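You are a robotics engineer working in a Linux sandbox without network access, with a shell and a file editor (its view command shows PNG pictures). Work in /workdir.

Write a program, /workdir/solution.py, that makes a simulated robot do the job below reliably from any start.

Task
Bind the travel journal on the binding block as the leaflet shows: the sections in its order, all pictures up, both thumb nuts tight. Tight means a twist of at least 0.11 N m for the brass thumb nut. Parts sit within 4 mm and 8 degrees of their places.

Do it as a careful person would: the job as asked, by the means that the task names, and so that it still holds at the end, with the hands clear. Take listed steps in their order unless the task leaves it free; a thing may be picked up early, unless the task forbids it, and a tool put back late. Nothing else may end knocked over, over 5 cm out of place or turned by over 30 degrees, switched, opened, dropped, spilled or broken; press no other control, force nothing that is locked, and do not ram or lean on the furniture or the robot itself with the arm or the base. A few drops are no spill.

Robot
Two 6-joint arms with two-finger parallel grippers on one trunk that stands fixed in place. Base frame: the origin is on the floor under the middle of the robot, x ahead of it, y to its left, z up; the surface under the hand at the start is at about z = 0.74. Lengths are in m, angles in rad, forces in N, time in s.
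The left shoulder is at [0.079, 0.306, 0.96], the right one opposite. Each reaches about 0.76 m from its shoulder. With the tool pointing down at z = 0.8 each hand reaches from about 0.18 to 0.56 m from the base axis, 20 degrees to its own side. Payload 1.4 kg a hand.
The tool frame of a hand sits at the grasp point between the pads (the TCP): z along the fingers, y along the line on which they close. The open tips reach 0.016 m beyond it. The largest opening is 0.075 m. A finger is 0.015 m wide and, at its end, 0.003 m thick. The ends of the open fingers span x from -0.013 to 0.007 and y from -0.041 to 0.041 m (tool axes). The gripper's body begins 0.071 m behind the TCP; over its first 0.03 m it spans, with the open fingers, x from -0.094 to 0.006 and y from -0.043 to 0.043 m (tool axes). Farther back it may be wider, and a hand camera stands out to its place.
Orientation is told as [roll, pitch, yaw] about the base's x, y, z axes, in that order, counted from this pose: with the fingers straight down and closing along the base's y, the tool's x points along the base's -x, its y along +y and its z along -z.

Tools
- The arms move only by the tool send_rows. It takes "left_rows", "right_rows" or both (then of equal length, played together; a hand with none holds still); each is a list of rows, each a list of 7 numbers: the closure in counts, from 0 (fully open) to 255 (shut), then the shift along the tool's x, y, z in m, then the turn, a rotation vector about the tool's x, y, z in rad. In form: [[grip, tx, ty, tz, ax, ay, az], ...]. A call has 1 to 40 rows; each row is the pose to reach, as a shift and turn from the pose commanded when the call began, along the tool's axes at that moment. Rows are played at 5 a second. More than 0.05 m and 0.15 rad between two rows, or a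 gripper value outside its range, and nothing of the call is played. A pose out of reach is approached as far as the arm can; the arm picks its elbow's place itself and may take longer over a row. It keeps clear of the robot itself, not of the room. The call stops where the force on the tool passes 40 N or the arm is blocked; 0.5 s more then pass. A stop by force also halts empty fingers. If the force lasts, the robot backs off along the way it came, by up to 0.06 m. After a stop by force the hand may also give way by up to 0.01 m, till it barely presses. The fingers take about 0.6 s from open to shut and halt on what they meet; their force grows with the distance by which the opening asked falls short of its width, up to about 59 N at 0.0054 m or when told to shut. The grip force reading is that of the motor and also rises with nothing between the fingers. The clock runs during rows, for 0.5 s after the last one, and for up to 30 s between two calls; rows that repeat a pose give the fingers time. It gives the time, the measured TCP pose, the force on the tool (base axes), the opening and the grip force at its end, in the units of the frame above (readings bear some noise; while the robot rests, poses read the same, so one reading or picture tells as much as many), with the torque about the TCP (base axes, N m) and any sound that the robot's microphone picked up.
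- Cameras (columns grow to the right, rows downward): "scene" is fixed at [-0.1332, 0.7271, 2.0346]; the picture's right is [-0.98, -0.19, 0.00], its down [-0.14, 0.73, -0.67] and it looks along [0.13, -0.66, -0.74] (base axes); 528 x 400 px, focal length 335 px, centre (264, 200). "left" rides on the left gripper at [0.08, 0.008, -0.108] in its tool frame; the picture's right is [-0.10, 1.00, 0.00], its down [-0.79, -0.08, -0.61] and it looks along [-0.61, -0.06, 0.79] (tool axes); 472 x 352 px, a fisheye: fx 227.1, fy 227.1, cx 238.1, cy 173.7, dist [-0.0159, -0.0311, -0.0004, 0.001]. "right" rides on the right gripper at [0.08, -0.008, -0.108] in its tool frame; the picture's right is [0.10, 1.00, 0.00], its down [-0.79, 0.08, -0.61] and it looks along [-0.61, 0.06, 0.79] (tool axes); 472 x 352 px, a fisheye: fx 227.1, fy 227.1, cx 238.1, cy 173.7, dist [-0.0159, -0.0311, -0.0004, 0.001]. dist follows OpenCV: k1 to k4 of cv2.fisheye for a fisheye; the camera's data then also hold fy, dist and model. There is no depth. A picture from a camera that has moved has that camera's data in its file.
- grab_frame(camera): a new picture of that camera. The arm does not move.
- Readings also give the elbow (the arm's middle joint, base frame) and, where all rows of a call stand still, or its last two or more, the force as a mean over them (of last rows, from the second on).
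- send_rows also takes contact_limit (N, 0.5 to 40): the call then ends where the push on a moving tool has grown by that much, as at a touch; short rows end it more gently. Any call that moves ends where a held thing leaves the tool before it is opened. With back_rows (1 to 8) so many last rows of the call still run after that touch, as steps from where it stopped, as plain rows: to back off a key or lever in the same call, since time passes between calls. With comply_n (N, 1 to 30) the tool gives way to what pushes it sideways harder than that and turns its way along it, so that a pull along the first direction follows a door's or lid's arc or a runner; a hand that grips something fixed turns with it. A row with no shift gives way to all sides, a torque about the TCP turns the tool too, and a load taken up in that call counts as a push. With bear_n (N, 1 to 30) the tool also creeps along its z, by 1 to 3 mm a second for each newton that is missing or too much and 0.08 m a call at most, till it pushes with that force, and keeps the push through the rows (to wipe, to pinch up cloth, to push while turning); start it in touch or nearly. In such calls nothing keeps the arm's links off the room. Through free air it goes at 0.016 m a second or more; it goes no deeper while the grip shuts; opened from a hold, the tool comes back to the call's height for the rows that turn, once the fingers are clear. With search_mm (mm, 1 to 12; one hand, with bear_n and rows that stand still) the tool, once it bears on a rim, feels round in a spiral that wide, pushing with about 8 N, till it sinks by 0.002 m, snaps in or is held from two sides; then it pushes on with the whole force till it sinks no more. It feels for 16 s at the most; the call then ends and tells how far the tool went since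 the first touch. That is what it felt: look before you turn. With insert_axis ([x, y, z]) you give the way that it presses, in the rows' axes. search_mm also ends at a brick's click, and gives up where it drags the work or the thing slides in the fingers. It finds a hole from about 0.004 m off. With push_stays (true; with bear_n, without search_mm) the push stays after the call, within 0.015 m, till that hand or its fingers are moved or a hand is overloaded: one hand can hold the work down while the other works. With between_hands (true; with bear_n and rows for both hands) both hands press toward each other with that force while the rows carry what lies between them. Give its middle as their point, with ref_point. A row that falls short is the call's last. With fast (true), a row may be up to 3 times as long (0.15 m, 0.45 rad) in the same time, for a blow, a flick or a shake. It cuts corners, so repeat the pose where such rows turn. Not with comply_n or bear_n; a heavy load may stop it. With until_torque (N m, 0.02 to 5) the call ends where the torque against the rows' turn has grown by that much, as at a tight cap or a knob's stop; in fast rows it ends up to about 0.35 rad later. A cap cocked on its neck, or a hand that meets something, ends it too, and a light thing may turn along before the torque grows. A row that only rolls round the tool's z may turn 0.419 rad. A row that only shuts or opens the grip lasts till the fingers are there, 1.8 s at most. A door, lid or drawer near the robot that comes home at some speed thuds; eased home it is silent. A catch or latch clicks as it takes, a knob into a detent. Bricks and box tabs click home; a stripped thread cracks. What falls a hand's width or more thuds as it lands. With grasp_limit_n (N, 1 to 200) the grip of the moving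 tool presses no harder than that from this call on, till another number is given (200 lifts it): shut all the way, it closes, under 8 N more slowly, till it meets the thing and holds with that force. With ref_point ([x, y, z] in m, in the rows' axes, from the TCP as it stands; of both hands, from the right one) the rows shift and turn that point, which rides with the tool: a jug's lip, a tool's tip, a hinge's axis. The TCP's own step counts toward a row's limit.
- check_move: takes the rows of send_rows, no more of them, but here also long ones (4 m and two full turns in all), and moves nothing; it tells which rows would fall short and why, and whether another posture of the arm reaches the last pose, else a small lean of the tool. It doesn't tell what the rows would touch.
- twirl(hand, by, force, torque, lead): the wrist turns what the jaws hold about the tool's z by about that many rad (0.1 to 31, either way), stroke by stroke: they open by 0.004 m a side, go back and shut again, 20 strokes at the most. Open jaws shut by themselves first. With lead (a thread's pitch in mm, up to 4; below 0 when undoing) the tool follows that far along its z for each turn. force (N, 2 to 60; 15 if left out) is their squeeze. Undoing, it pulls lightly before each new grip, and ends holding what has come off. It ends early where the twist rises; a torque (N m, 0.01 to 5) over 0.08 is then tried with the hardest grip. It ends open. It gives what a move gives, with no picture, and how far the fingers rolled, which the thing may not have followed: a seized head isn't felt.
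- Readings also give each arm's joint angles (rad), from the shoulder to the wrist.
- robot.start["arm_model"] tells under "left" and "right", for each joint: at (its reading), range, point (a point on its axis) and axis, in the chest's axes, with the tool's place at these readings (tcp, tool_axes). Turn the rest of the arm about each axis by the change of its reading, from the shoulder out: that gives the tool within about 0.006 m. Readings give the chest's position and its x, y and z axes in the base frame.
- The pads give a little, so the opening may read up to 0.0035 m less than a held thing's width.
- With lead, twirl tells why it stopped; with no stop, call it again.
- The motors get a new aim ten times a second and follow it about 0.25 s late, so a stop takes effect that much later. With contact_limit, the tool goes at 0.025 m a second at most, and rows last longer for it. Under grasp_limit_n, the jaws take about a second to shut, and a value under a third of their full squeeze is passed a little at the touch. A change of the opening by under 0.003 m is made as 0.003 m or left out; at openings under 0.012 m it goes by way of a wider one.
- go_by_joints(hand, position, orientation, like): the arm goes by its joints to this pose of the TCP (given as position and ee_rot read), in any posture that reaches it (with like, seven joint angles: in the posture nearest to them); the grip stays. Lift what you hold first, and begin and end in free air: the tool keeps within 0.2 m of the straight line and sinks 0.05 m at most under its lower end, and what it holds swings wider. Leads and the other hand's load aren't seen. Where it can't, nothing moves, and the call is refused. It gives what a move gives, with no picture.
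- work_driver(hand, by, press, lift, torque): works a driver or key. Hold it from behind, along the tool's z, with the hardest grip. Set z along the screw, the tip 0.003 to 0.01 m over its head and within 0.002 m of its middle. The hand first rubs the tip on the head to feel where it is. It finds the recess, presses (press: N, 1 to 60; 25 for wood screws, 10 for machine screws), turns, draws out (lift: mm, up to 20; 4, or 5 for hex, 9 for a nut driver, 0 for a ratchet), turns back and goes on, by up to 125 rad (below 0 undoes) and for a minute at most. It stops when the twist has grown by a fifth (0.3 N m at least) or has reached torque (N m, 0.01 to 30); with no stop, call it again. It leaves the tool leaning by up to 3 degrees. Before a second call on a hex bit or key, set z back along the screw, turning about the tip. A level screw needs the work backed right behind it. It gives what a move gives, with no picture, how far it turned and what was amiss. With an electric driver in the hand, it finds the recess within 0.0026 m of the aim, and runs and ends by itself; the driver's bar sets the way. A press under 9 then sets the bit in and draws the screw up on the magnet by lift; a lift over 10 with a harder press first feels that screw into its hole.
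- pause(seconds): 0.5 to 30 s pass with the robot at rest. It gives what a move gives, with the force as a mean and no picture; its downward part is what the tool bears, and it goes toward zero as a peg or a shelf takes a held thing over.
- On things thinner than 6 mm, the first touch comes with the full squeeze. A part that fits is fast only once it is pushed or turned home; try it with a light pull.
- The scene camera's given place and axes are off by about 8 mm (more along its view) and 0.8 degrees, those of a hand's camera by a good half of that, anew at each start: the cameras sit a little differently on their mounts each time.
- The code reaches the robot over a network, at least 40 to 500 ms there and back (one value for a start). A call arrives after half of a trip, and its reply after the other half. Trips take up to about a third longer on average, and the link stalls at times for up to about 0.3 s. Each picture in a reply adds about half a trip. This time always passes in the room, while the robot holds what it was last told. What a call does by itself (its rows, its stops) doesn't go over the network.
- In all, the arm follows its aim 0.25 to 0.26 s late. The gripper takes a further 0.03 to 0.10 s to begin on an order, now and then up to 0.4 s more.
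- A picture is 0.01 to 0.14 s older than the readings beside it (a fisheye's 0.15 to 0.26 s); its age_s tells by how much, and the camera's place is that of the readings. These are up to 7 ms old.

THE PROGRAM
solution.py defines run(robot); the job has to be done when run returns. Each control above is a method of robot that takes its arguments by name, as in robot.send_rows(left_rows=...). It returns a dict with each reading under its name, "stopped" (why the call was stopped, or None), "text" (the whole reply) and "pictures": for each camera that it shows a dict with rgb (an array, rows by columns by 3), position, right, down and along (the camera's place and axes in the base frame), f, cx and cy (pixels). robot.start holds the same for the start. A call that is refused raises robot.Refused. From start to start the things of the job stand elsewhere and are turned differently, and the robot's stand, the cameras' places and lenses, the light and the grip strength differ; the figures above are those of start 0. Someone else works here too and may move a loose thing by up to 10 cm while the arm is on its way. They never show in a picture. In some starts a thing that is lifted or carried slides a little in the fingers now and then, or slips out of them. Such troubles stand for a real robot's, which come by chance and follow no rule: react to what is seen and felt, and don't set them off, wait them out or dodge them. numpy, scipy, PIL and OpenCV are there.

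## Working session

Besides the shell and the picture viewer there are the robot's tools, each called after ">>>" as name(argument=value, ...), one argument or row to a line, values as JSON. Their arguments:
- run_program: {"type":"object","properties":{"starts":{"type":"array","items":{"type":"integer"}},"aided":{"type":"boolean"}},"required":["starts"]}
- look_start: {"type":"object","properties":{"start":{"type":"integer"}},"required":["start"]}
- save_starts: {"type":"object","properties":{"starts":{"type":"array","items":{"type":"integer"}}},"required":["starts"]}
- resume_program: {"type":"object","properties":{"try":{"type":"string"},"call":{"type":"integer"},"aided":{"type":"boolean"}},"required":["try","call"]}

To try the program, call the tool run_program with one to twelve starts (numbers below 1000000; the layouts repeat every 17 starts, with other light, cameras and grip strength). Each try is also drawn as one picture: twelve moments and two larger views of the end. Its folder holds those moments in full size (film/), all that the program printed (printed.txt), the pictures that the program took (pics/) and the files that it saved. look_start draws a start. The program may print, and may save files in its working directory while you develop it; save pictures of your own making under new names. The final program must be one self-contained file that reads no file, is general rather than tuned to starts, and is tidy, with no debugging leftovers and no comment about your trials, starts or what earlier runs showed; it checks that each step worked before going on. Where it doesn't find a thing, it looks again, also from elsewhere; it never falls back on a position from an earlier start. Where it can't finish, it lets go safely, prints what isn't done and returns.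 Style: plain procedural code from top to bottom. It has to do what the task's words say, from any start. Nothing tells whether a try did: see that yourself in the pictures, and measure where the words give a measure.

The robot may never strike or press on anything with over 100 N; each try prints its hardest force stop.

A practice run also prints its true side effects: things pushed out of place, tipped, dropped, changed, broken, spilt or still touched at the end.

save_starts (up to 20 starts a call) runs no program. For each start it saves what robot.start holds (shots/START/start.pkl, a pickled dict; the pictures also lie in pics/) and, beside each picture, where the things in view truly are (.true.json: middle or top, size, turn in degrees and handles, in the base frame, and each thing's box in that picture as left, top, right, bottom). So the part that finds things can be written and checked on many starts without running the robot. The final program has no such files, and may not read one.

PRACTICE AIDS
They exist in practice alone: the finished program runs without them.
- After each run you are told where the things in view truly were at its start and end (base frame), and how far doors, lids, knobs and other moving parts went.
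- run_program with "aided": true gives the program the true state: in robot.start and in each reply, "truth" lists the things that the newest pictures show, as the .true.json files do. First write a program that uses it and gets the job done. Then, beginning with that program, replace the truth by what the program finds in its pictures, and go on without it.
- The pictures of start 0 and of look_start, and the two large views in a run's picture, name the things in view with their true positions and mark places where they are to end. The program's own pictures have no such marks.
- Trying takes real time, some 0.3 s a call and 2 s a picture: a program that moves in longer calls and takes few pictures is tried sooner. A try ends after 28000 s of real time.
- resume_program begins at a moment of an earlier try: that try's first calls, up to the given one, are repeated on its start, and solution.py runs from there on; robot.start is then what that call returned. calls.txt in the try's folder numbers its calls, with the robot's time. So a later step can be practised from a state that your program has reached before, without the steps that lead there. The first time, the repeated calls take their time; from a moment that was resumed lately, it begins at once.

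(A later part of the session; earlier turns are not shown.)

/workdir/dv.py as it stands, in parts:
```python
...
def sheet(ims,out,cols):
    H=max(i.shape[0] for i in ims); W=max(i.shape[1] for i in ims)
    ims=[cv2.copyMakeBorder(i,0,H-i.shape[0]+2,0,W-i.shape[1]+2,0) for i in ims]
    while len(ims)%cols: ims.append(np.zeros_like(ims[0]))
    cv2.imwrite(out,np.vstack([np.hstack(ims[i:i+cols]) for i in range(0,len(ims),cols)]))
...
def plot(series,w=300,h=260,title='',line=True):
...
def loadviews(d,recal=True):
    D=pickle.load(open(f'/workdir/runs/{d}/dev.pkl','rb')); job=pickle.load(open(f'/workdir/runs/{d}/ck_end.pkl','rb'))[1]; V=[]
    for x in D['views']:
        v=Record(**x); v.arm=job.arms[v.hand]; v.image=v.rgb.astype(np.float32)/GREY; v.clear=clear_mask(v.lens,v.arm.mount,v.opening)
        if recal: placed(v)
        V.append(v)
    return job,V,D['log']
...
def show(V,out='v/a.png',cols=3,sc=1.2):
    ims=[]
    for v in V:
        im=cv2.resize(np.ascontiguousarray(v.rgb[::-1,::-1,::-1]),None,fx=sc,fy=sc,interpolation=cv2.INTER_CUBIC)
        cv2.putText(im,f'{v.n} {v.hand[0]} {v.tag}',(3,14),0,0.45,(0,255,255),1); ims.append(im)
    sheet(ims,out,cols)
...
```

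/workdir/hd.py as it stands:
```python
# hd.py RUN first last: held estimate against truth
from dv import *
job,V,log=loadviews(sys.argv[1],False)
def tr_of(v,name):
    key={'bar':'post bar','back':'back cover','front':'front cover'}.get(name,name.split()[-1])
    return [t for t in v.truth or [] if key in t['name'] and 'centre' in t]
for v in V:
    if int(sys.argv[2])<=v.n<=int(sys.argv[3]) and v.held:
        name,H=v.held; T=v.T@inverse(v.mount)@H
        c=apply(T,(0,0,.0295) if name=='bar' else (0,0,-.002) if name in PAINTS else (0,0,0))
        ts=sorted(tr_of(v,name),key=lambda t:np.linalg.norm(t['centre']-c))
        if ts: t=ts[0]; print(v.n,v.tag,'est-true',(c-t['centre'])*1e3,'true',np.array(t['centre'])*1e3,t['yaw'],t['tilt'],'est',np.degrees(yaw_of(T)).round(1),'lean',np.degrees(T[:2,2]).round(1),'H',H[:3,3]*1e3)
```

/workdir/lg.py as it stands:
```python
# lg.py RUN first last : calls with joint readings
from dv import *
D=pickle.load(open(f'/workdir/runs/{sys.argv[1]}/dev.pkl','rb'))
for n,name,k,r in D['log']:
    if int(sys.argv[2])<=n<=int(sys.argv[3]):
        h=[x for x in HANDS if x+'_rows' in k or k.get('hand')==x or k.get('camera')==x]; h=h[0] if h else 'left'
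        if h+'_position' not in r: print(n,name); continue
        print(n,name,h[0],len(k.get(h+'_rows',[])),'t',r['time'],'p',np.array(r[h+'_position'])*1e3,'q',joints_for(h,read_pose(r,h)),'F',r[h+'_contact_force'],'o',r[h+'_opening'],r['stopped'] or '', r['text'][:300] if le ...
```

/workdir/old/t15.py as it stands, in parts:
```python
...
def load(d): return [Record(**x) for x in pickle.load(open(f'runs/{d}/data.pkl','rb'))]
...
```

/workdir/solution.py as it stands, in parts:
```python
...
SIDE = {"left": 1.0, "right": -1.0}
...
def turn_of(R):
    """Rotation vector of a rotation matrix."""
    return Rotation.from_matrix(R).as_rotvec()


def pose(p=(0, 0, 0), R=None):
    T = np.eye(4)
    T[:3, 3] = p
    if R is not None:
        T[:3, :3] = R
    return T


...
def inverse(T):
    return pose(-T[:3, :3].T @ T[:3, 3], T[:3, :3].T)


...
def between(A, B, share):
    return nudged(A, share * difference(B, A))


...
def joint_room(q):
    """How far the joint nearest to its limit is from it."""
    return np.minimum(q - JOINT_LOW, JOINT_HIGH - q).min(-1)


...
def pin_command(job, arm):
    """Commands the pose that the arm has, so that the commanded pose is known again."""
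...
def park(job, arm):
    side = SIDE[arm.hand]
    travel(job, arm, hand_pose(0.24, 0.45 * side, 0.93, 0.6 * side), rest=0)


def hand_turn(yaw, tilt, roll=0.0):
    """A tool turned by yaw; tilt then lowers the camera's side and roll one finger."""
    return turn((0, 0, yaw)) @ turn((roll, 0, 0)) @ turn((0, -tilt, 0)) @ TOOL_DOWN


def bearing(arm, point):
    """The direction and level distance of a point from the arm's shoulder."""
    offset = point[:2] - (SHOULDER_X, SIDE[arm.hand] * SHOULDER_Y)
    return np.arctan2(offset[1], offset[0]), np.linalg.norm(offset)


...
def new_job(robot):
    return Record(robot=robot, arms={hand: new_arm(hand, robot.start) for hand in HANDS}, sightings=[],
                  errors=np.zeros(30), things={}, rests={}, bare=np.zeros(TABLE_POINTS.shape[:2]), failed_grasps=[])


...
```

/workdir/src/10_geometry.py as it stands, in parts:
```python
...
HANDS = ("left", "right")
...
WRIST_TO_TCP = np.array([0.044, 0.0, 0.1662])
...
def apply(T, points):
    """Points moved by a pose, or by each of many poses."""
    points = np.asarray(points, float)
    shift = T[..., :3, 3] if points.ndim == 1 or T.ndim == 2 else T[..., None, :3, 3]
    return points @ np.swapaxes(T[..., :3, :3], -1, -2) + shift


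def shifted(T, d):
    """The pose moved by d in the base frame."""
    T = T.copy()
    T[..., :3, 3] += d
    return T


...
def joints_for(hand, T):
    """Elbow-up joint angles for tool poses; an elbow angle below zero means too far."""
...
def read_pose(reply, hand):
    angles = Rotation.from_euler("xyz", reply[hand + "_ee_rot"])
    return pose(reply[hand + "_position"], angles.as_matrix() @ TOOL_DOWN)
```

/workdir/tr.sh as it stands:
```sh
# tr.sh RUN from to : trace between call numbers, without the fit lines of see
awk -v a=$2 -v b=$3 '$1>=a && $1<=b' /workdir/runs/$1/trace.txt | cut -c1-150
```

View /workdir/v/a.png

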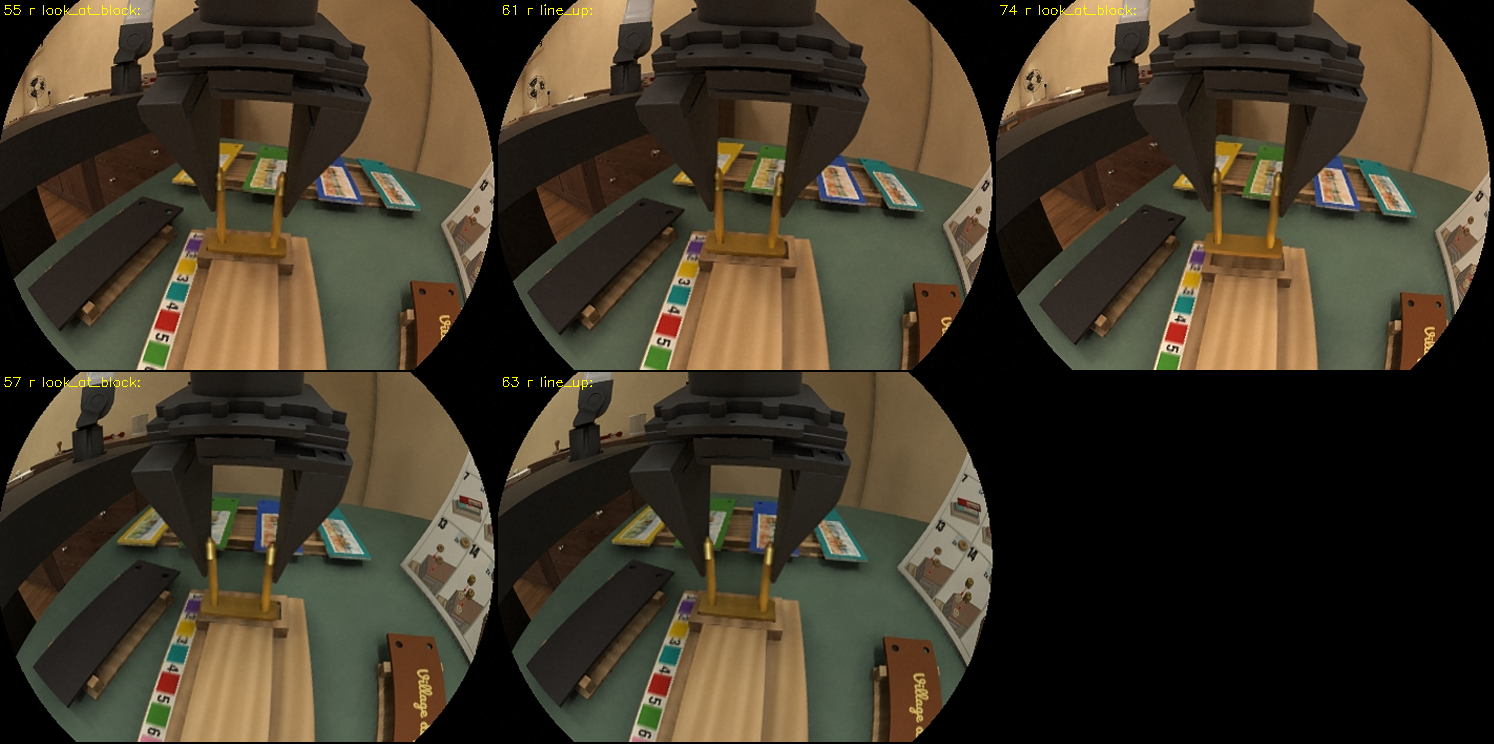

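```bash
cd /workdir; grep -n "lower\|## \|!!\|STOP\|SOUND" runs/020_start6/trace.txt | awk '{printf "%s %s %s %s| ", $2,$4,$5,$6} /##/{print ""}' | cut -c1-220; echo; grep -n "lower\|## \|!!\|STOP\|SOUND" runs/020_start16/trace.txt | awk '{printf "%s %s %s %s| ", $2,$4,$5,$6} /##/{print ""}' | cut -c1-220; echo; sed -n '/checkpoint 11/,$p' runs/020_start16/trace.txt | head -50 | cut -c1-150;  sed -n '/checkpoint 11/,$p' runs/020_start6/trace.txt | grep -v fit_outline | head -70 | cut -c1-150
```

```text
38 ## checkpoint 0| 
65 lower -> 0.003227| 70 ## checkpoint 1| 
82 lower -> 0.0002361| 83 lower -> -0.0001527| 86 ## checkpoint 2| 
99 lower -> 6.746e-05| 100 lower -> 0.000771| 103 ## checkpoint 3| 
118 lower -> -0.001674| 119 lower -> 0.0008956| 122 ## checkpoint 4| 
137 lower -> -0.001934| 138 lower -> -0.0007378| 141 ## checkpoint 5| 
157 lower -> 4.417e-05| 158 lower -> 0.0002319| 161 ## checkpoint 6| 
180 lower -> 0.0006263| 181 lower -> -0.0003003| 184 ## checkpoint 7| 
199 lower -> -0.001858| 200 lower -> -0.0009618| 203 ## checkpoint 8| 
217 lower -> 0.00017| 218 lower -> -0.0004142| 221 ## checkpoint 9| 
234 lower -> 0.01194| 244 lower -> -0.000284| 245 lower -> -0.002841| 248 ## checkpoint 10| 
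265 lower -> 0.006828| 277 lower -> 0.006638| 284 lower -> -2.083e-05| 287 ## checkpoint 11| 
505 !! inspect_small: a| 507 !! inspect_small: a| 509 !! inspect_small: a| 511 !! inspect_small: a| 513 !! inspect_small: a| 515 !! inspect_small: a| 519 ## checkpoint 12| 
519 ## checkpoint end| 

68 ## checkpoint 0| 
91 lower -> 0.003879| 96 ## checkpoint 1| 
116 lower -> -0.00104| 117 lower -> -4.729e-05| 120 ## checkpoint 2| 
136 lower -> -3.915e-05| 137 lower -> 2.813e-05| 140 ## checkpoint 3| 
153 lower -> 0.0002959| 154 lower -> -0.000103| 157 ## checkpoint 4| 
174 lower -> -0.0009779| 175 lower -> -0.0005508| 178 ## checkpoint 5| 
190 lower -> -0.0008372| 191 lower -> -8.517e-05| 194 ## checkpoint 6| 
208 lower -> -0.000482| 209 lower -> -0.0008144| 212 ## checkpoint 7| 
227 lower -> 0.0003898| 228 lower -> -9.035e-05| 231 ## checkpoint 8| 
246 lower -> -0.0007142| 247 lower -> -0.0002135| 250 ## checkpoint 9| 
264 lower -> -0.0006453| 265 lower -> 0.0005657| 268 ## checkpoint 10| 
284 lower -> -0.0005889| 285 lower -> -0.001205| 288 ## checkpoint 11| 
310 !! put_washer: there| 312 !! put_washer: there| 314 !! put_washer: there| 316 !! put_washer: there| 318 !! put_washer: there| 320 !! put_washer: there| 324 ## checkpoint 12| 
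324 ## checkpoint end| 

 288    630 ## checkpoint 11
 288    630 put_washer first washer [-73.  18.   0.]
 288    630  inspect_small first washer
 291    641   fit_small  -> fit s1.00 v1.00 m1.00 <384.8 -184.8 756.2 y0.4 l0.0>
 293    648   fit_small  -> fit s0.36 v1.00 m0.36 <392.7 -189.7 742.0 y0.4 l0.0>
 293    648   inspect_small -> True
 293    648  plan_move  -> L c4.3 p[0. 0. 0.] t30 r0 y-90
 293    648  plan_move  -> R c0.0 p[0. 0. 0.] t0 r0 y-60 via<269.9 -34.1 755.5 y20.0 l0.0>
 293    648  pick first washer R c0.0 p[0. 0. 0.] t0 r0 y-60 via<269.9 -34.1 755.5 y20.0 l0.0>
 295    656   fit_small  -> fit s0.97 v1.00 m0.97 <386.1 -184.0 757.5 y5.0 l0.1>
 295    656   see first washer -> <386.1 -184.0 757.5 y5.0 l0.1>
 298    662   settle  -> 0.4942
 299    664   shut -> 16.8
 301    666   see_held  -> 0.00132
 301    666   pick -> True
 301    666  put_down 
 303    673   see_held  -> 0.0003068
 306    680  inspect_small first washer
 308    685   fit_small  -> fit s0.33 v1.00 m0.33 <272.2 -35.1 749.8 y20.0 l0.0>
 310    692   fit_small  -> fit s0.97 v1.00 m0.97 <266.9 -35.8 744.0 y-9.8 l0.1>
 310    692   inspect_small -> True
 310    692  plan_move  -> None
 310    692  plan_move  -> None
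 310    692  plan_slide first washer -> None
 310    692  !! put_washer: there is no way to take the first washer
 310    692 free_hands 
 312    696 put_washer first washer [-73.  18.   0.]
 312    696  plan_move  -> None
 312    696  plan_move  -> None
 312    696  plan_slide first washer -> None
 312    696  !! put_washer: there is no way to take the first washer
 312    696 free_hands 
 314    700 put_washer first washer [-73.  18.   0.]
 314    700  plan_move  -> None
 314    700  plan_move  -> None
 314    700  plan_slide first washer -> None
 314    700  !! put_washer: there is no way to take the first washer
 314    700 free_hands 
 316    704 put_washer first washer [-73.  18.   0.]
 316    704  plan_move  -> None
 316    704  plan_move  -> None
 316    704  plan_slide first washer -> None
 316    704  !! put_washer: there is no way to take the first washer
 316    704 free_hands 
 318    707 put_washer first washer [-73.  18.   0.]
 318    707  plan_move  -> None
 318    707  plan_move  -> None
 318    707  plan_slide first washer -> None
 318    707  !! put_washer: there is no way to take the first washer
 318    707 free_hands 
 287    614 ## checkpoint 11
 287    614 put_washer first washer [-73.  18.   0.]
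 287    614  inspect_small first washer
 290    624   fit_small  -> fit s1.00 v1.00 m1.00 <385.7 -288.0 757.4 y0.0 l0.0>
 292    631   fit_small  -> fit s0.36 v1.00 m0.36 <391.8 -293.3 742.2 y0.0 l0.0>
 292    631   inspect_small -> True
 292    631  plan_move  -> R c3.0 p[0. 0. 0.] t30 r0 y-60
 292    631  plan_move  -> R c0.0 p[0. 0. 0.] t0 r0 y-75 via<225.0 -75.0 747.5 y40.0 l0.0>
 292    631  pick first washer R c0.0 p[0. 0. 0.] t0 r0 y-75 via<225.0 -75.0 747.5 y40.0 l0.0>
 294    639   fit_small  -> fit s1.00 v1.00 m1.00 <386.0 -287.9 758.3 y0.0 l0.0>
 294    639   see first washer -> <386.0 -287.9 758.3 y0.0 l0.0>
 295    643   settle  -> 0.2708
 296    645   shut -> 16.8
 298    647   see_held  -> 0.0003814
 298    647   pick -> True
 298    647  put_down 
 300    655   see_held  -> 0.002932
 303    663  inspect_small first washer
 305    668   fit_small  -> fit s1.00 v1.00 m1.00 <224.6 -76.2 741.9 y40.0 l0.0>
 307    674   fit_small  -> fit s1.00 v1.00 m1.00 <223.2 -76.9 742.0 y40.0 l0.0>
 307    674   inspect_small -> True
 307    674  plan_move  -> L c4.1 p[0. 0. 0.] t10 r0 y-15
 307    674  pick first washer L c4.1 p[0. 0. 0.] t10 r0 y-15
 310    687   fit_small  -> fit s0.00 v1.00 m0.00 <223.3 -77.4 742.5 y40.0 l0.0>
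 310    687   see first washer -> None
 310    687   pick -> False
 310    687  inspect_small first washer
 313    699   fit_small  -> fit s0.00 v1.00 m0.00 <223.3 -77.4 742.5 y40.0 l0.0>
 315    705   fit_small  -> fit s1.00 v1.00 m1.00 <306.4 -47.0 742.0 y4.4 l0.1>
 315    705   inspect_small -> True
 315    705  plan_move  -> L c1.3 p[0. 0. 0.] t10 r0 y30
 315    705  pick first washer L c1.3 p[0. 0. 0.] t10 r0 y30
 318    718   fit_small  -> fit s1.00 v1.00 m1.00 <307.6 -45.8 743.1 y4.4 l0.1>
 318    718   see first washer -> <307.6 -45.8 743.1 y4.4 l0.1>
 322    725   settle  -> 8.116
 324    729   pick -> False
 324    729  inspect_small first washer
 327    735   fit_small  -> fit s0.79 v1.00 m0.79 <307.3 -52.0 741.4 y4.4 l0.1>
 329    737   fit_small  -> fit s0.82 v1.00 m0.82 <307.4 -53.4 742.2 y4.4 l0.1>
 329    737   inspect_small -> True
 329    737  plan_move  -> L c1.9 p[0. 0. 0.] t20 r0 y-120
 329    737  pick first washer L c1.9 p[0. 0. 0.] t20 r0 y-120
 331    745   fit_small  -> fit s0.15 v1.00 m0.00 <308.8 -53.5 742.2 y4.4 l0.1>
 331    745   see first washer -> None
 331    745   pick -> False
 331    745  inspect_small first washer
 334    753   fit_small  -> fit s0.82 v1.00 m0.82 <308.3 -55.1 742.1 y4.4 l0.2>
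 336    754   fit_small  -> fit s0.82 v1.00 m0.82 <306.9 -53.9 742.5 y4.4 l0.2>
 336    754   inspect_small -> True
 336    754  plan_move  -> L c2.2 p[0. 0. 0.] t10 r0 y-75
 336    754  pick first washer L c2.2 p[0. 0. 0.] t10 r0 y-75
 338    762   fit_small  -> fit s0.24 v1.00 m0.11 <309.0 -54.7 742.4 y4.4 l0.1>
 338    762   see first washer -> None
 338    762   pick -> False
 338    762  inspect_small first washer
 341    769   fit_small  -> fit s0.82 v1.00 m0.82 <308.3 -54.8 742.4 y4.4 l0.2>
 343    770   fit_small  -> fit s0.82 v1.00 m0.82 <307.8 -54.8 742.3 y4.4 l0.2>
 343    770   inspect_small -> True
 343    770  plan_move  -> L c2.6 p[0. 0. 0.] t20 r0 y-165
 343    770  pick first washer L c2.6 p[0. 0. 0.] t20 r0 y-165
 346    781   fit_small  -> fit s0.33 v1.00 m0.00 <308.0 -57.2 742.7 y4.4 l0.2>
 346    781   see first washer -> None
 346    781   pick -> False
 346    781  inspect_small first washer
 350    794   fit_small  -> fit s0.82 v1.00 m0.82 <308.4 -55.0 742.3 y4.4 l0.2>
 352    795   fit_small  -> fit s0.82 v1.00 m0.82 <306.7 -54.6 742.2 y4.4 l0.2>
 352    795   inspect_small -> True
 352    795  plan_move  -> L c2.8 p[0. 0. 0.] t10 r0 y-30
 352    795  pick first washer L c2.8 p[0. 0. 0.] t10 r0 y-30
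 354    803   fit_small  -> fit s0.33 v1.00 m0.00 <308.0 -52.8 742.5 y4.4 l0.3>
```

```bash
cd /workdir; python - <<'EOF'
from dv import *
job,V,log=loadviews('020_start6',False)
j2,V2,_=loadviews('020_start16',False)
show([v for v in V if v.n in (318,327,331,338)]+[v for v in V2 if v.n in (308,310)],cols=3,sc=1.05)
for v in V:
    if 305<=v.n<=346: print(v.n,[ (t['centre'],t['tilt']) for t in v.truth if 'washer' in t['name'] or 'nut' in t['name']])
EOF
python lg.py 020_start6 317 324
```

```text
305 [([0.224, -0.077, 0.742], 0), ([0.434, -0.288, 0.758], 0), ([0.26, -0.354, 0.746], 0), ([0.323, -0.002, 0.746], 0)]
307 [([0.224, -0.077, 0.742], 0), ([0.323, -0.002, 0.746], 0)]
310 [([0.307, -0.048, 0.742], 0), ([0.323, -0.002, 0.746], 0)]
313 [([0.307, -0.048, 0.742], 0), ([0.434, -0.288, 0.758], 0), ([0.26, -0.354, 0.746], 0), ([0.323, -0.002, 0.746], 0)]
315 [([0.307, -0.048, 0.742], 0), ([0.323, -0.002, 0.746], 0)]
318 [([0.307, -0.048, 0.742], 0), ([0.434, -0.288, 0.758], 0), ([0.323, -0.002, 0.746], 0)]
327 [([0.307, -0.048, 0.742], 0), ([0.434, -0.288, 0.758], 0), ([0.26, -0.354, 0.746], 0), ([0.323, -0.002, 0.746], 0)]
329 [([0.307, -0.048, 0.742], 0), ([0.434, -0.288, 0.758], 0), ([0.26, -0.354, 0.746], 0), ([0.323, -0.002, 0.746], 0)]
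331 [([0.307, -0.048, 0.742], 0), ([0.434, -0.288, 0.758], 0), ([0.26, -0.354, 0.746], 0), ([0.323, -0.002, 0.746], 0)]
334 [([0.307, -0.048, 0.742], 0), ([0.434, -0.288, 0.758], 0), ([0.26, -0.354, 0.746], 0), ([0.323, -0.002, 0.746], 0)]
336 [([0.307, -0.048, 0.742], 0), ([0.434, -0.288, 0.758], 0), ([0.26, -0.354, 0.746], 0), ([0.323, -0.002, 0.746], 0)]
338 [([0.307, -0.048, 0.742], 0), ([0.434, -0.288, 0.758], 0), ([0.26, -0.354, 0.746], 0), ([0.323, -0.002, 0.746], 0)]
341 [([0.307, -0.048, 0.742], 0), ([0.434, -0.288, 0.758], 0), ([0.26, -0.354, 0.746], 0), ([0.323, -0.002, 0.746], 0)]
343 [([0.307, -0.048, 0.742], 0), ([0.434, -0.288, 0.758], 0), ([0.26, -0.354, 0.746], 0), ([0.323, -0.002, 0.746], 0)]
346 [([0.307, -0.048, 0.742], 0), ([0.434, -0.288, 0.758], 0), ([0.26, -0.354, 0.746], 0), ([0.323, -0.002, 0.746], 0)]
317 send_rows l 27 t 717.9 p [299.7 -55.6 780. ] q [-0.94  0.77  1.56  0.79  1.41 -1.57] F [-0.5, -0.1, 1.4] o 0.0324  
318 grab_frame
319 send_rows l 12 t 721.4 p [305.6 -52.5 767.6] q [-0.92  0.79  1.58  0.74  1.41 -1.56] F [-0.4, -0.5, 0.7] o 0.0324  
320 send_rows l 2 t 722.5 p [303.9 -51.6 764.7] q [-0.92  0.79  1.59  0.73  1.41 -1.56] F [-0.3, -0.6, 0.5] o 0.0324  
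321 send_rows l 2 t 723.7 p [303.7 -51.6 764.3] q [-0.92  0.79  1.59  0.73  1.41 -1.56] F [-0.1, 1.2, 0.3] o 0.0324  
322 send_rows l 2 t 724.8 p [303.3 -51.7 763.6] q [-0.93  0.79  1.59  0.73  1.41 -1.56] F [0.4, -0.1, 0.7] o 0.0324  
323 send_rows l 4 t 726.4 p [301.4 -48.7 765. ] q [-0.92  0.79  1.59  0.75  1.41 -1.56] F [0.3, -0.1, -0.7] o 0.0324  
324 send_rows l 8 t 728.7 p [301.7 -48.9 804.9] q [-0.92  0.72  1.54  0.87  1.41 -1.56] F [-0.1, 0.2, -1.0] o 0.0324  
```

View /workdir/v/a.png

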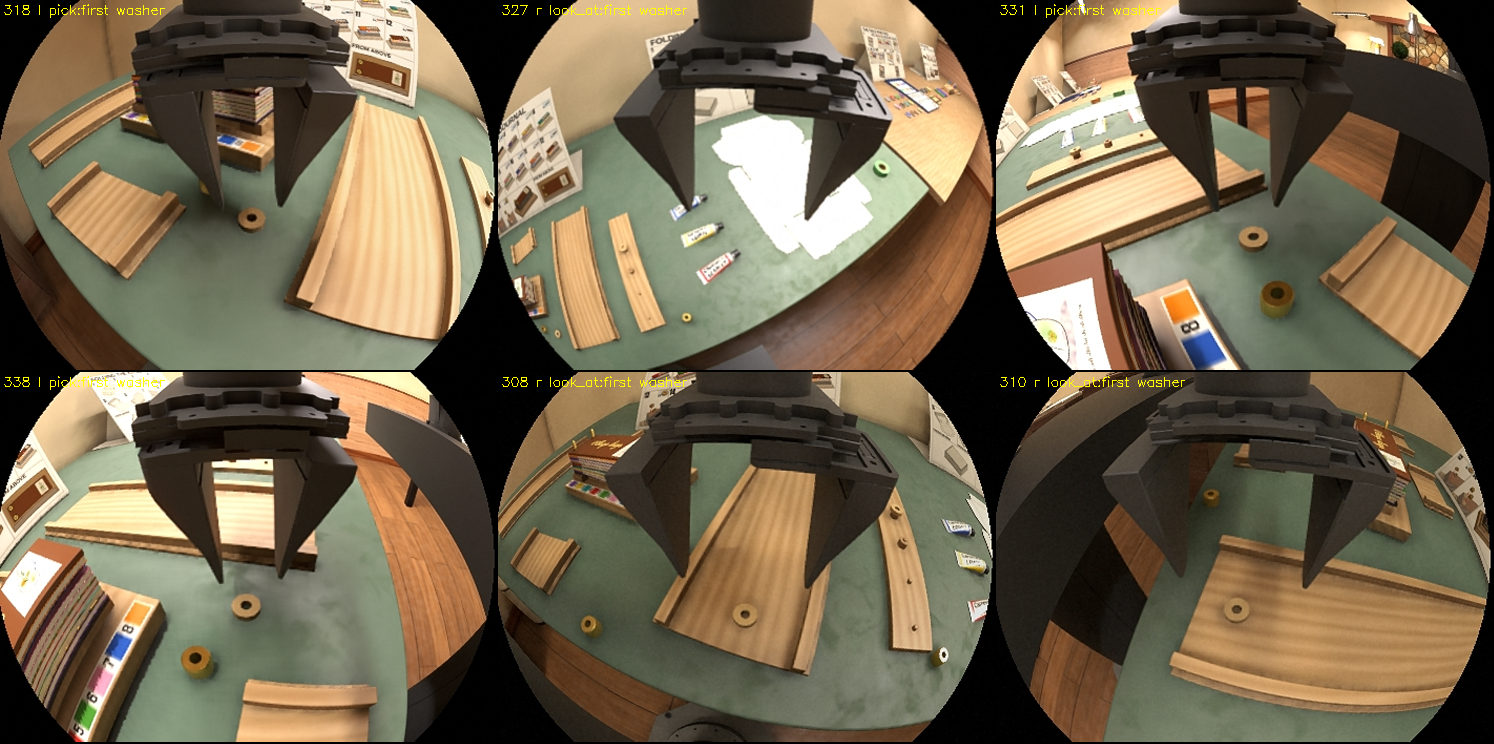

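```bash
cd /workdir; cat > oor.py <<'EOF'
from dv import *
import re
for d in sys.argv[1:]:
    D=pickle.load(open(f'/workdir/runs/{d}/dev.pkl','rb')); seen=0
    for n,name,k,r in D['log']:
        for line in r.get('text','').splitlines():
            if ':' in line and re.match(r'(time|left_|right_|chest|(left|right) joints allow)',line): continue
            if 'picture' in line or not line.strip(): continue
            h=line.split()[0]; seen+=1
            if seen<14: print(d[-7:],n,name,line[:230],*((np.array(r[h+'_position'])*1e3,joints_for(h,read_pose(r,h))) if h in HANDS else ()))
EOF
python oor.py 020_start6 020_start16 020_start14 020_start5 | cut -c1-330;  python lg.py 020_start6 324 329
```

```text
_start6 4 grab_frame taken
_start6 6 grab_frame taken
_start6 8 grab_frame taken
_start6 10 grab_frame taken
_start6 12 grab_frame taken
_start6 14 grab_frame taken
_start6 16 grab_frame taken
_start6 18 grab_frame taken
_start6 20 grab_frame taken
_start6 23 grab_frame taken
_start6 25 grab_frame taken
_start6 27 grab_frame taken
_start6 29 grab_frame taken
start16 4 grab_frame taken
start16 6 grab_frame taken
start16 8 grab_frame taken
start16 10 grab_frame taken
start16 12 grab_frame taken
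start16 14 grab_frame taken
start16 16 grab_frame taken
start16 18 grab_frame taken
start16 20 grab_frame taken
start16 23 grab_frame taken
start16 25 grab_frame taken
start16 27 grab_frame taken
start16 29 grab_frame taken
start14 4 grab_frame taken
start14 6 grab_frame taken
start14 8 grab_frame taken
start14 10 grab_frame taken
start14 12 grab_frame taken
start14 14 grab_frame taken
start14 16 grab_frame taken
start14 18 grab_frame taken
start14 20 grab_frame taken
start14 23 grab_frame taken
start14 25 grab_frame taken
start14 27 grab_frame taken
start14 29 grab_frame taken
_start5 4 grab_frame taken
_start5 6 grab_frame taken
_start5 8 grab_frame taken
_start5 10 grab_frame taken
_start5 12 grab_frame taken
_start5 14 grab_frame taken
_start5 16 grab_frame taken
_start5 18 grab_frame taken
_start5 20 grab_frame taken
_start5 23 grab_frame taken
_start5 25 grab_frame taken
_start5 27 grab_frame taken
_start5 29 grab_frame taken
324 send_rows l 8 t 728.7 p [301.7 -48.9 804.9] q [-0.92  0.72  1.54  0.87  1.41 -1.56] F [-0.1, 0.2, -1.0] o 0.0324  
325 send_rows l 23 t 734.1 p [239.8 455.  939.4] q [0.71 0.04 1.94 1.15 1.58 0.06] F [1.0, 0.2, 1.2] o 0.0324  
326 send_rows r 25 t 735.2 p [ 244.6 -463.9 1044.5] q [-0.7   0.02  1.54  1.5   1.57 -0.15] F [-1.5, 1.3, -1.5] o 0.0749  
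327 grab_frame
328 send_rows r 39 t 736.6 p [ 239.4 -461.1 1044. ] q [-0.7   0.02  1.54  1.52  1.57 -0.15] F [-0.4, 0.5, -0.8] o 0.0749  
329 grab_frame
```

```bash
cd /workdir; sed -i "s/if 'picture' in line or not line.strip(): continue/if 'picture' in line or line.strip() in ('','taken'): continue/" oor.py; python oor.py 020_start6 020_start16 020_start14 020_start5 | cut -c1-300
```

```text
_start6 306 send_rows right hand out of reach, approached as far as the arm can: row 24 (row 24: the arm would meet the robot's body; short by 0.023 m and 0.0 rad) [218.6 -52.4 848.8] [ 1.08  0.3   2.02  0.79  1.56 -0.66]
_start6 309 send_rows left hand out of reach, approached as far as the arm can: row 26 (row 26: the arm would meet the robot's body; short by 0.005 m and 0.0 rad) [212.3 -86.  780.8] [-1.15  0.72  1.65  0.76  1.41 -1.62]
_start6 326 send_rows right hand out of reach, approached as far as the arm can: row 2 (row 2: joint 4 at its end (1 is at the shoulder); short by 0.004 m and 0.0 rad) [ 244.6 -463.9 1044.5] [-0.7   0.02  1.54  1.5   1.57 -0.15]
_start6 328 send_rows right hand out of reach, approached as far as the arm can: row 1 (row 1: joint 4 at its end (1 is at the shoulder); short by 0.042 m and 0.052 rad) [ 239.4 -461.1 1044. ] [-0.7   0.02  1.54  1.52  1.57 -0.15]
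_start6 333 send_rows right hand out of reach, approached as far as the arm can: row 1 (row 1: joint 4 at its end (1 is at the shoulder); short by 0.03 m and 0.122 rad) [ 239.6 -461.3 1044.6] [-0.7   0.02  1.53  1.52  1.58 -0.15]
_start6 335 send_rows right hand out of reach, approached as far as the arm can: row 1 (row 1: joint 4 at its end (1 is at the shoulder); short by 0.041 m and 0.052 rad) [ 238.2 -463.1 1044.9] [-0.71  0.02  1.53  1.53  1.57 -0.15]
_start6 340 send_rows right hand out of reach, approached as far as the arm can: row 1 (row 1: joint 4 at its end (1 is at the shoulder); short by 0.03 m and 0.122 rad) [ 236.8 -462.3 1047. ] [-0.72  0.01  1.54  1.52  1.57 -0.14]
_start6 342 send_rows right hand out of reach, approached as far as the arm can: row 1 (row 1: joint 4 at its end (1 is at the shoulder); short by 0.042 m and 0.052 rad) [ 234.8 -462.7 1046.9] [-0.72  0.01  1.54  1.53  1.57 -0.13]
_start6 349 send_rows right hand out of reach, approached as far as the arm can: row 1 (row 1: joint 4 at its end (1 is at the shoulder); short by 0.029 m and 0.122 rad) [ 231.4 -460.4 1048.1] [-0.73 -0.01  1.55  1.53  1.57 -0.12]
_start6 351 send_rows right hand out of reach, approached as far as the arm can: row 1 (row 1: joint 4 at its end (1 is at the shoulder); short by 0.044 m and 0.052 rad) [ 230.3 -461.4 1047.9] [-0.73 -0.01  1.55  1.53  1.57 -0.12]
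_start6 356 send_rows right hand out of reach, approached as far as the arm can: row 1 (row 1: joint 4 at its end (1 is at the shoulder); short by 0.029 m and 0.122 rad) [ 227.8 -459.5 1049.7] [-0.73 -0.02  1.56  1.53  1.58 -0.11]
_start6 358 send_rows right hand out of reach, approached as far as the arm can: row 1 (row 1: joint 4 at its end (1 is at the shoulder); short by 0.041 m and 0.052 rad) [ 225.5 -462.  1049.6] [-0.75 -0.03  1.56  1.53  1.57 -0.12]
_start6 363 send_rows right hand out of reach, approached as far as the arm can: row 1 (row 1: joint 4 at its end (1 is at the shoulder); short by 0.028 m and 0.122 rad) [ 222.7 -459.4 1051.1] [-0.75 -0.04  1.57  1.53  1.58 -0.11]
_start5 120 send_rows left hand out of reach, approached as far as the arm can: row 24 (row 24: the arm would meet the robot's body; short by 0.021 m and 0.0 rad) [208.6 290.9 842.3] [-0.32 -0.21  2.59  0.83  1.59  1.19]
_start5 122 send_rows left hand out of reach, approached as far as the arm can: row 18 (row 18: the arm would meet the robot's body; short by 0.004 m and 0.0 rad) [211.2 294.6 834.8] [-0.3  -0.19  2.61  0.78  1.58  1.2 ]
_start5 123 send_rows left hand out of reach, approached as far as the arm can: row 1 (row 1: the arm would meet the robot's body; short by 0.019 m and 0.07 rad) [211.2 294.6 834.8] [-0.3  -0.19  2.61  0.78  1.58  1.2 ]
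_start5 128 send_rows left hand out of reach, approached as far as the arm can: row 2 (row 2: joint 4 at its end (1 is at the shoulder); short by 0.029 m and 0.035 rad) [ 257.8  281.3 1005.1] [-0.35 -0.1   1.86  1.52  1.5   1.05]
_start5 130 send_rows left hand out of reach, approached as far as the arm can: row 1 (row 1: joint 4 at its end (1 is at the shoulder); short by 0.017 m and 0.122 rad) [ 257.   281.6 1005.5] [-0.35 -0.1   1.85  1.52  1.5   1.05]
_start5 132 send_rows left hand out of reach, approached as far as the arm can: row 1 (row 1: joint 4 at its end (1 is at the shoulder); short by 0.043 m and 0.035 rad) [ 257.1  281.5 1005.5] [-0.35 -0.1   1.85  1.52  1.5   1.05]
_start5 134 send_rows left hand out of reach, approached as far as the arm can: row 2 (row 2: joint 4 at its end (1 is at the shoulder); short by 0.026 m and 0.087 rad) [228.4 289.4 982.6] [-0.35 -0.12  1.98  1.52  1.51  1.04]
_start5 137 send_rows left hand out of reach, approached as far as the arm can: row 1 (row 1: joint 4 at its end (1 is at the shoulder); short by 0.036 m and 0.035 rad) [222.  289.3 985.7] [-0.35 -0.16  2.    1.52  1.53  1.04]
_start5 142 send_rows left hand out of reach, approached as far as the arm can: row 12 (row 12: the arm would meet the robot's body; short by 0.001 m and 0.052 rad) [204.9 296.7 868.3] [-0.2  -0.2   2.48  0.93  1.59  0.68]
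_start5 145 send_rows left hand out of reach, approached as far as the arm can: row 1 (row 1: the arm would meet the robot's body; short by 0.017 m and 0.087 rad) [202.4 300.5 854.3] [-0.18 -0.18  2.52  0.87  1.59  0.7 ]
_start5 149 send_rows left hand out of reach, approached as far as the arm can: row 7 (row 7: joint 4 at its end (1 is at the shoulder); short by 0.006 m and 0.0 rad) [ 225.7  290.7 1013.1] [-0.03 -0.16  1.86  1.52  1.55 -0.18]
_start5 150 send_rows left hand out of reach, approached as far as the arm can: row 1 (row 1: joint 4 at its end (1 is at the shoulder); short by 0.012 m and 0.105 rad) [ 226.2  290.6 1013.8] [-0.03 -0.16  1.86  1.52  1.55 -0.19]
_start5 152 send_rows left hand out of reach, approached as far as the arm can: row 1 (row 1: joint 4 at its end (1 is at the shoulder); short by 0.039 m and 0.07 rad) [ 226.3  290.8 1013.9] [-0.03 -0.16  1.86  1.52  1.55 -0.19]
```

```bash
cd /workdir
python hd.py 020_start6 200 290 | cut -c1-150; grep "see_posts\|see block" runs/020_start6/trace.txt | tail -14 | cut -c1-100;  python hd.py 020_start5 83 120 | cut -c1-150
```

```text
210 pick:blue est-true [ 0.68 -0.38  1.28] true [453. 281. 775.] -90.0 0 est -89.7 lean [-0.1  0. ] H [-19.04   0.    10.6 ]
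212 look_at_block:blue est-true [-0.13  0.14  2.37] true [317.  73. 830.] -92.0 1 est -91.7 lean [-0.2 -0.5] H [-19.    -0.01  10.69]
216 line_up:blue est-true [-1.    0.    0.56] true [410.  71. 830.] -91.0 1 est -91.5 lean [-0.1 -0. ] H [-18.97   0.06  10.33]
228 pick:orange est-true [1.12 1.36 1.1 ] true [ 298. -152.  773.] -89.0 0 est -88.9 lean [0. 0.] H [-0.48  0.   10.96]
230 look_at_block:orange est-true [-0.52 -0.35  1.97] true [318.  73. 831.] -92.0 1 est -91.4 lean [-0.   0.2] H [ 0.09  0.02 11.16]
233 line_up:orange est-true [-0.57 -0.34  3.23] true [407.  73. 828.] -91.0 1 est -90.6 lean [-0.   0.2] H [ 0.08  0.01 11.28]
237 look_at_block:orange est-true [-0.65 -1.38  4.24] true [318.  74. 829.] -91.0 1 est -91.3 lean [-0.2  0.3] H [ 0.13 -0.02 11.16]
243 line_up:orange est-true [-0.34  0.08  0.76] true [406.  68. 827.] -92.0 1 est -91.8 lean [0.6 0.6] H [ 0.15 -0.   11.13]
258 pick:front est-true [-0.55  1.17  1.74] true [562.  52. 774.] -73.0 1 est -73.2 lean [-0. -0.] H [-23.44   0.01  14.18]
260 look_at_block:front est-true [1.01 0.69 1.14] true [314.  73. 832.] -92.0 0 est -91.7 lean [ 0.2 -0.3] H [-25.1    0.16  15.22]
264 line_up:front est-true [-0.08 -0.43  1.22] true [408.  73. 831.] -91.0 0 est -91.0 lean [ 0.1 -0. ] H [-25.63  -0.01  15.68]
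268 look_at_block:front est-true [0.46 0.13 1.49] true [315.  74. 831.] -92.0 2 est -91.6 lean [ 0.2 -0.5] H [-25.73   0.07  15.65]
270 line_up:front est-true [0.62 0.54 0.65] true [407.  73. 830.] -91.0 0 est -91.0 lean [ 0.1 -0.3] H [-25.32   0.06  15.81]
272 line_up:front est-true [ 1.37 -0.54  1.42] true [406.  73. 831.] -92.0 1 est -91.2 lean [-0.  -0.3] H [-26.1    0.46  15.22]
276 line_up:front est-true [-0.19  0.47  1.03] true [408.  73. 830.] -91.0 0 est -91.1 lean [ 0.1 -0.4] H [-25.36   0.09  15.78]
280 look_at_block:front est-true [ 0.56 -0.51  1.55] true [316.  74. 831.] -91.0 1 est -91.5 lean [ 0.2 -0.5] H [-25.54   0.06  15.86]
283 line_up:front est-true [ 1.12 -0.19  0.6 ] true [410.  69. 832.] -91.0 0 est -91.2 lean [-0.1 -0.1] H [-25.34   0.07  16.13]
 195    428  see block 0.15 -> None
 195    428  see_posts  -> (,<408.0 70.3 770.2 y-91.6 l0.0>)
 212    467  see block 0.15 -> <407.0 69.9 770.4 y-91.5 l0.0>
 212    467  see_posts  -> (,<408.1 71.2 770.4 y-91.5 l0.0>)
 230    508  see block 0.15 -> <406.0 72.0 769.8 y-90.4 l0.0>
 230    508  see_posts  -> (,<406.0 72.0 769.8 y-90.4 l0.0>)
 237    521  see block 0.15 -> <407.7 70.1 771.5 y-91.8 l0.0>
 237    521  see_posts  -> (,<408.0 71.3 771.6 y-91.8 l0.0>)
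 260    569  see block 0.15 -> <408.3 71.1 771.1 y-91.0 l0.0>
 260    569  see_posts  -> (,<407.7 72.7 770.8 y-91.0 l0.0>)
 268    583  see block 0.15 -> <408.1 71.5 771.2 y-91.1 l0.0>
 268    583  see_posts  -> (,<408.9 71.6 771.2 y-91.1 l0.0>)
 280    602  see block 0.15 -> <408.2 70.9 771.1 y-91.1 l0.0>
 280    602  see_posts  -> (,<409.2 71.1 771.1 y-91.1 l0.0>)
85 pick:back est-true [1.58 0.96 0.85] true [248.  62. 774.] -102.0 1 est -102.7 lean [ 0.3 -0.3] H [-19.8    0.01  14.44]
87 look_at_block:back est-true [1.49 0.49 3.97] true [272.  13. 828.] -89.0 5 est -89.3 lean [ 0.1 -0.3] H [-21.78   0.05  14.42]
93 line_up:back est-true [1.31 1.32 0.48] true [365.  12. 830.] -89.0 1 est -89.4 lean [-0.1 -0.5] H [-21.48   0.17  16.77]
107 pick:purple est-true [ 1.06  1.   -0.12] true [ 295. -196.  774.] -92.0 0 est -92.4 lean [0.1 0.1] H [16.42 -0.06  6.19]
109 look_at_block:purple est-true [0.68 0.13 0.94] true [274.  10. 832.] -89.0 0 est -89.3 lean [-0.  -0.2] H [15.69 -0.12  6.24]
113 line_up:purple est-true [-1.13 -1.71  1.42] true [367.  16. 829.] -89.0 1 est -89.4 lean [-0.6 -0.6] H [15.76 -0.14  5.74]
```

```bash
cd /workdir; cat src/*.py > solution.py; cat >> solution.py <<'EOF'


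def run(robot):
    import pickle
    job = new_job(robot)
    for arm in job.arms.values():
        pin_command(job, arm)
    for arm in job.arms.values():
        park(job, arm)
    rng = np.random.default_rng(int(1000 * robot.start["left_position"][1]))
    out = []
    for n in range(330):
        arm = job.arms["left" if n % 4 else "right"]
        s = SIDE[arm.hand]
        for _ in range(100):
            y, z = s * rng.uniform(-0.25, 0.55), rng.choice([rng.uniform(0.75, 0.8), rng.uniform(0.75, 0.93)])
            R = hand_turn(bearing(arm, np.array([0.22, y]))[0] + rng.uniform(-1.9, 1.9), rng.uniform(-0.55, 0.65))
            poses = [pose((x, y, z), R) for x in 0.36 - 0.007 * np.arange(38)]
            room = joint_room(joints_for(arm.hand, np.array(poses)))
            if room[:26].min() > 0.02:
                break
        poses = [between(arm.command, pose((0.38, 0.3 * s, 0.88), R), 1.0)] + poses
        rows = [[0] + (inverse(arm.command) @ T)[:3, 3].tolist() + turn_of((inverse(arm.command) @ T)[:3, :3]).tolist() for T in poses]
        try:
            text = robot.check_move(**{arm.hand + "_rows": rows})["text"]
        except robot.Refused as e:
            text = "REFUSED " + str(e)
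        out.append((arm.hand, poses, text))
    pickle.dump(out, open("keep.pkl", "wb"))
EOF
```

```text
(no output)
```

>>> run_program(
  starts=[5,6],
  aided=true,
)

```text
start 5: the program ran to its end; ended at 55 s after 334 calls; force stops 0; side effects: none; picture: runs/021_start5/film.png
truly, at the start (base frame, m): binding block middle [0.366, 0.013, 0.755], turned -89.0 degrees; brass post bar middle [0.519, -0.366, 0.77], turned -75.0 degrees; black back cover middle [0.25, 0.062, 0.756], turned -103.0 degrees; purple journal section middle [0.297, -0.195, 0.756], turned -92.0 degrees; yellow journal section middle [0.214, 0.269, 0.756], turned -88.0 degrees; teal journal section middle [0.478, 0.278, 0.756], turned -88.0 degrees; red journal section middle [0.384, -0.199, 0.756], turned -92.0 degrees; green journal section middle [0.302, 0.272, 0.756], turned -88.0 degrees; pink journal section middle [0.472, -0.202, 0.756], turned -92.0 degrees; blue journal section middle [0.39, 0.275, 0.756], turned -88.0 degrees; orange journal section middle [0.209, -0.192, 0.756], turned -92.0 degrees; brown front cover middle [0.5, -0.011, 0.756], turned -100.0 degrees; leather washer middle [0.287, -0.354, 0.758], turned 94.0 degrees; leather washer middle [0.337, -0.35, 0.758], turned 94.0 degrees; brass thumb nut middle [0.233, -0.068, 0.746], turned -12.0 degrees; brass thumb nut middle [0.471, -0.46, 0.746], turned 52.0 degrees
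truly, at the end (base frame, m): binding block middle [0.366, 0.013, 0.755], turned -89.0 degrees; brass post bar middle [0.519, -0.366, 0.77], turned -75.0 degrees; black back cover middle [0.25, 0.062, 0.756], turned -103.0 degrees; purple journal section middle [0.297, -0.195, 0.756], turned -92.0 degrees; yellow journal section middle [0.214, 0.269, 0.756], turned -88.0 degrees; teal journal section middle [0.478, 0.278, 0.756], turned -88.0 degrees; red journal section middle [0.384, -0.199, 0.756], turned -92.0 degrees; green journal section middle [0.302, 0.272, 0.756], turned -88.0 degrees; pink journal section middle [0.472, -0.202, 0.756], turned -92.0 degrees; blue journal section middle [0.39, 0.275, 0.756], turned -88.0 degrees; orange journal section middle [0.209, -0.192, 0.756], turned -92.0 degrees; brown front cover middle [0.5, -0.011, 0.756], turned -100.0 degrees; leather washer middle [0.287, -0.354, 0.758], turned 94.0 degrees; leather washer middle [0.337, -0.35, 0.758], turned 94.0 degrees; brass thumb nut middle [0.233, -0.068, 0.746], turned -12.0 degrees; brass thumb nut middle [0.471, -0.46, 0.746], turned 52.0 degrees

start 6: the program ran to its end; ended at 90 s after 334 calls; force stops 0; side effects: none; picture: runs/021_start6/film.png
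truly, at the start (base frame, m): binding block middle [0.408, 0.07, 0.755], turned -91.0 degrees; brass post bar middle [0.561, -0.361, 0.77], turned 125.0 degrees; black back cover middle [0.257, 0.059, 0.756], turned -86.0 degrees; purple journal section middle [0.386, -0.15, 0.756], turned -89.0 degrees; yellow journal section middle [0.278, 0.28, 0.756], turned -90.0 degrees; teal journal section middle [0.542, 0.281, 0.756], turned -90.0 degrees; red journal section middle [0.474, -0.148, 0.756], turned -89.0 degrees; green journal section middle [0.366, 0.28, 0.756], turned -90.0 degrees; pink journal section middle [0.562, -0.146, 0.756], turned -89.0 degrees; blue journal section middle [0.454, 0.281, 0.756], turned -90.0 degrees; orange journal section middle [0.298, -0.151, 0.756], turned -89.0 degrees; brown front cover middle [0.566, 0.052, 0.756], turned -73.0 degrees; leather washer middle [0.385, -0.288, 0.758], turned 90.0 degrees; leather washer middle [0.435, -0.288, 0.758], turned 90.0 degrees; brass thumb nut middle [0.26, -0.354, 0.746], turned 176.0 degrees; brass thumb nut middle [0.323, -0.002, 0.746], turned 9.0 degrees
truly, at the end (base frame, m): binding block middle [0.408, 0.07, 0.755], turned -91.0 degrees; brass post bar middle [0.561, -0.361, 0.77], turned 125.0 degrees; black back cover middle [0.257, 0.059, 0.756], turned -86.0 degrees; purple journal section middle [0.386, -0.15, 0.756], turned -89.0 degrees; yellow journal section middle [0.278, 0.28, 0.756], turned -90.0 degrees; teal journal section middle [0.542, 0.281, 0.756], turned -90.0 degrees; red journal section middle [0.474, -0.148, 0.756], turned -89.0 degrees; green journal section middle [0.366, 0.28, 0.756], turned -90.0 degrees; pink journal section middle [0.562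, -0.146, 0.756], turned -89.0 degrees; blue journal section middle [0.454, 0.281, 0.756], turned -90.0 degrees; orange journal section middle [0.298, -0.151, 0.756], turned -89.0 degrees; brown front cover middle [0.566, 0.052, 0.756], turned -73.0 degrees; leather washer middle [0.385, -0.288, 0.758], turned 90.0 degrees; leather washer middle [0.435, -0.288, 0.758], turned 90.0 degrees; brass thumb nut middle [0.26, -0.354, 0.746], turned 176.0 degrees; brass thumb nut middle [0.323, -0.002, 0.746], turned 9.0 degrees
```

```bash
cd /workdir; python - <<'EOF'
from dv import *
K=pickle.load(open('runs/021_start5/keep.pkl','rb'))
for h,P,t in K[:7]: print(h,P[1][:3,3],t[:420].replace('\n',' | '),'\n')
EOF
```

```text
right [ 0.36 -0.03  0.77] right hand would fall short: row 22, 23, 24, 25, 26, 27, 28, 29, 30, 31, 32, 33, 34, 35, 36, 37, 38, 39 (row 22: the arm would meet the robot's body; short by 0.004 m and 0.0 rad; no clear posture reaches the last pose from here) 

left [0.36 0.47 0.82] left hand would fall short: row 28, 29, 30, 31, 32, 33, 34, 35, 36, 37, 38, 39 (row 28: the arm would meet the robot's body; short by 0.003 m and 0.0 rad; no clear posture reaches the last pose from here) 

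left [0.36 0.14 0.89] every row is in reach 

left [0.36 0.27 0.85] left hand would fall short: row 26, 27, 28, 29, 30, 31, 32, 33, 34, 35, 36, 37, 38, 39 (row 26: the arm would meet the robot's body; short by 0.007 m and 0.0 rad; no clear posture reaches the last pose from here) 

right [ 0.36 -0.4   0.76] right hand would fall short: row 18, 19, 20, 21, 22, 23, 24, 25, 26, 27, 28, 29, 30, 31, 32, 33, 34, 35, 36, 37, 38, 39 (row 18: the arm would meet the robot's body; short by 0.007 m and 0.0 rad; no clear posture reaches the last pose from here) 

left [0.36 0.52 0.78] every row is in reach 

left [0.36 0.2  0.86] left hand would fall short: row 25, 26, 27, 28, 29, 30, 31, 32, 33, 34, 35, 36, 37, 38, 39 (row 25: the arm would meet the robot's body; short by 0.008 m and 0.0 rad; no clear posture reaches the last pose from here) 
```

```bash
cd /workdir; cat > keep.py <<'EOF'
from dv import *
import re
K=sum([pickle.load(open(f'runs/021_start{s}/keep.pkl','rb')) for s in (5,6)],[])
B=[]; FREE=[]
for h,P,t in K:
    m=re.search(r'\(row (\d+): (.*?); short by ([\d.]+) m',t)
    if not m:
        if 'every' in t: FREE+=[(h,T) for T in P[1::3]]
        continue
    k=int(m[1])-1
    FREE+=[(h,T) for T in P[1:k:3]]
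    if 'body' in m[2] and k>1: B.append((h,shifted(P[k],(min(float(m[3]),0.007),0,0))))
if __name__=='__main__':
    from collections import Counter
    print(Counter((re.search(r'\(row \d+: (.*?);',t) or [0,t[:30]])[1] for _,_,t in K),len(B))
    pts={'tcp':(0,0,0),'wrist':-WRIST_TO_TCP,'cam':(0.08,0,-0.108),'grip':(-0.044,0,-0.08)}
    ims=[]
    for n,p in pts.items():
        X=np.array([apply(T,p)*(1,SIDE[h],1) for h,T in B]); z=np.array([T[2,3] for h,T in B])
        ims.append(plot([(X[m,1],X[m,0]) for m in (z<.78,(z>=.78)&(z<.82),(z>=.82)&(z<.87),z>=.87)],700,380,n,False))
    sheet(ims,'v/a.png',2)
EOF
python keep.py
```

```text
Counter({"the arm would meet the robot's body": 498, 'every row is in reach': 94, 'joint 6 at its end (1 is at the shoulder)': 55, 'joint 4 at its end (1 is at the shoulder)': 13}) 498
```

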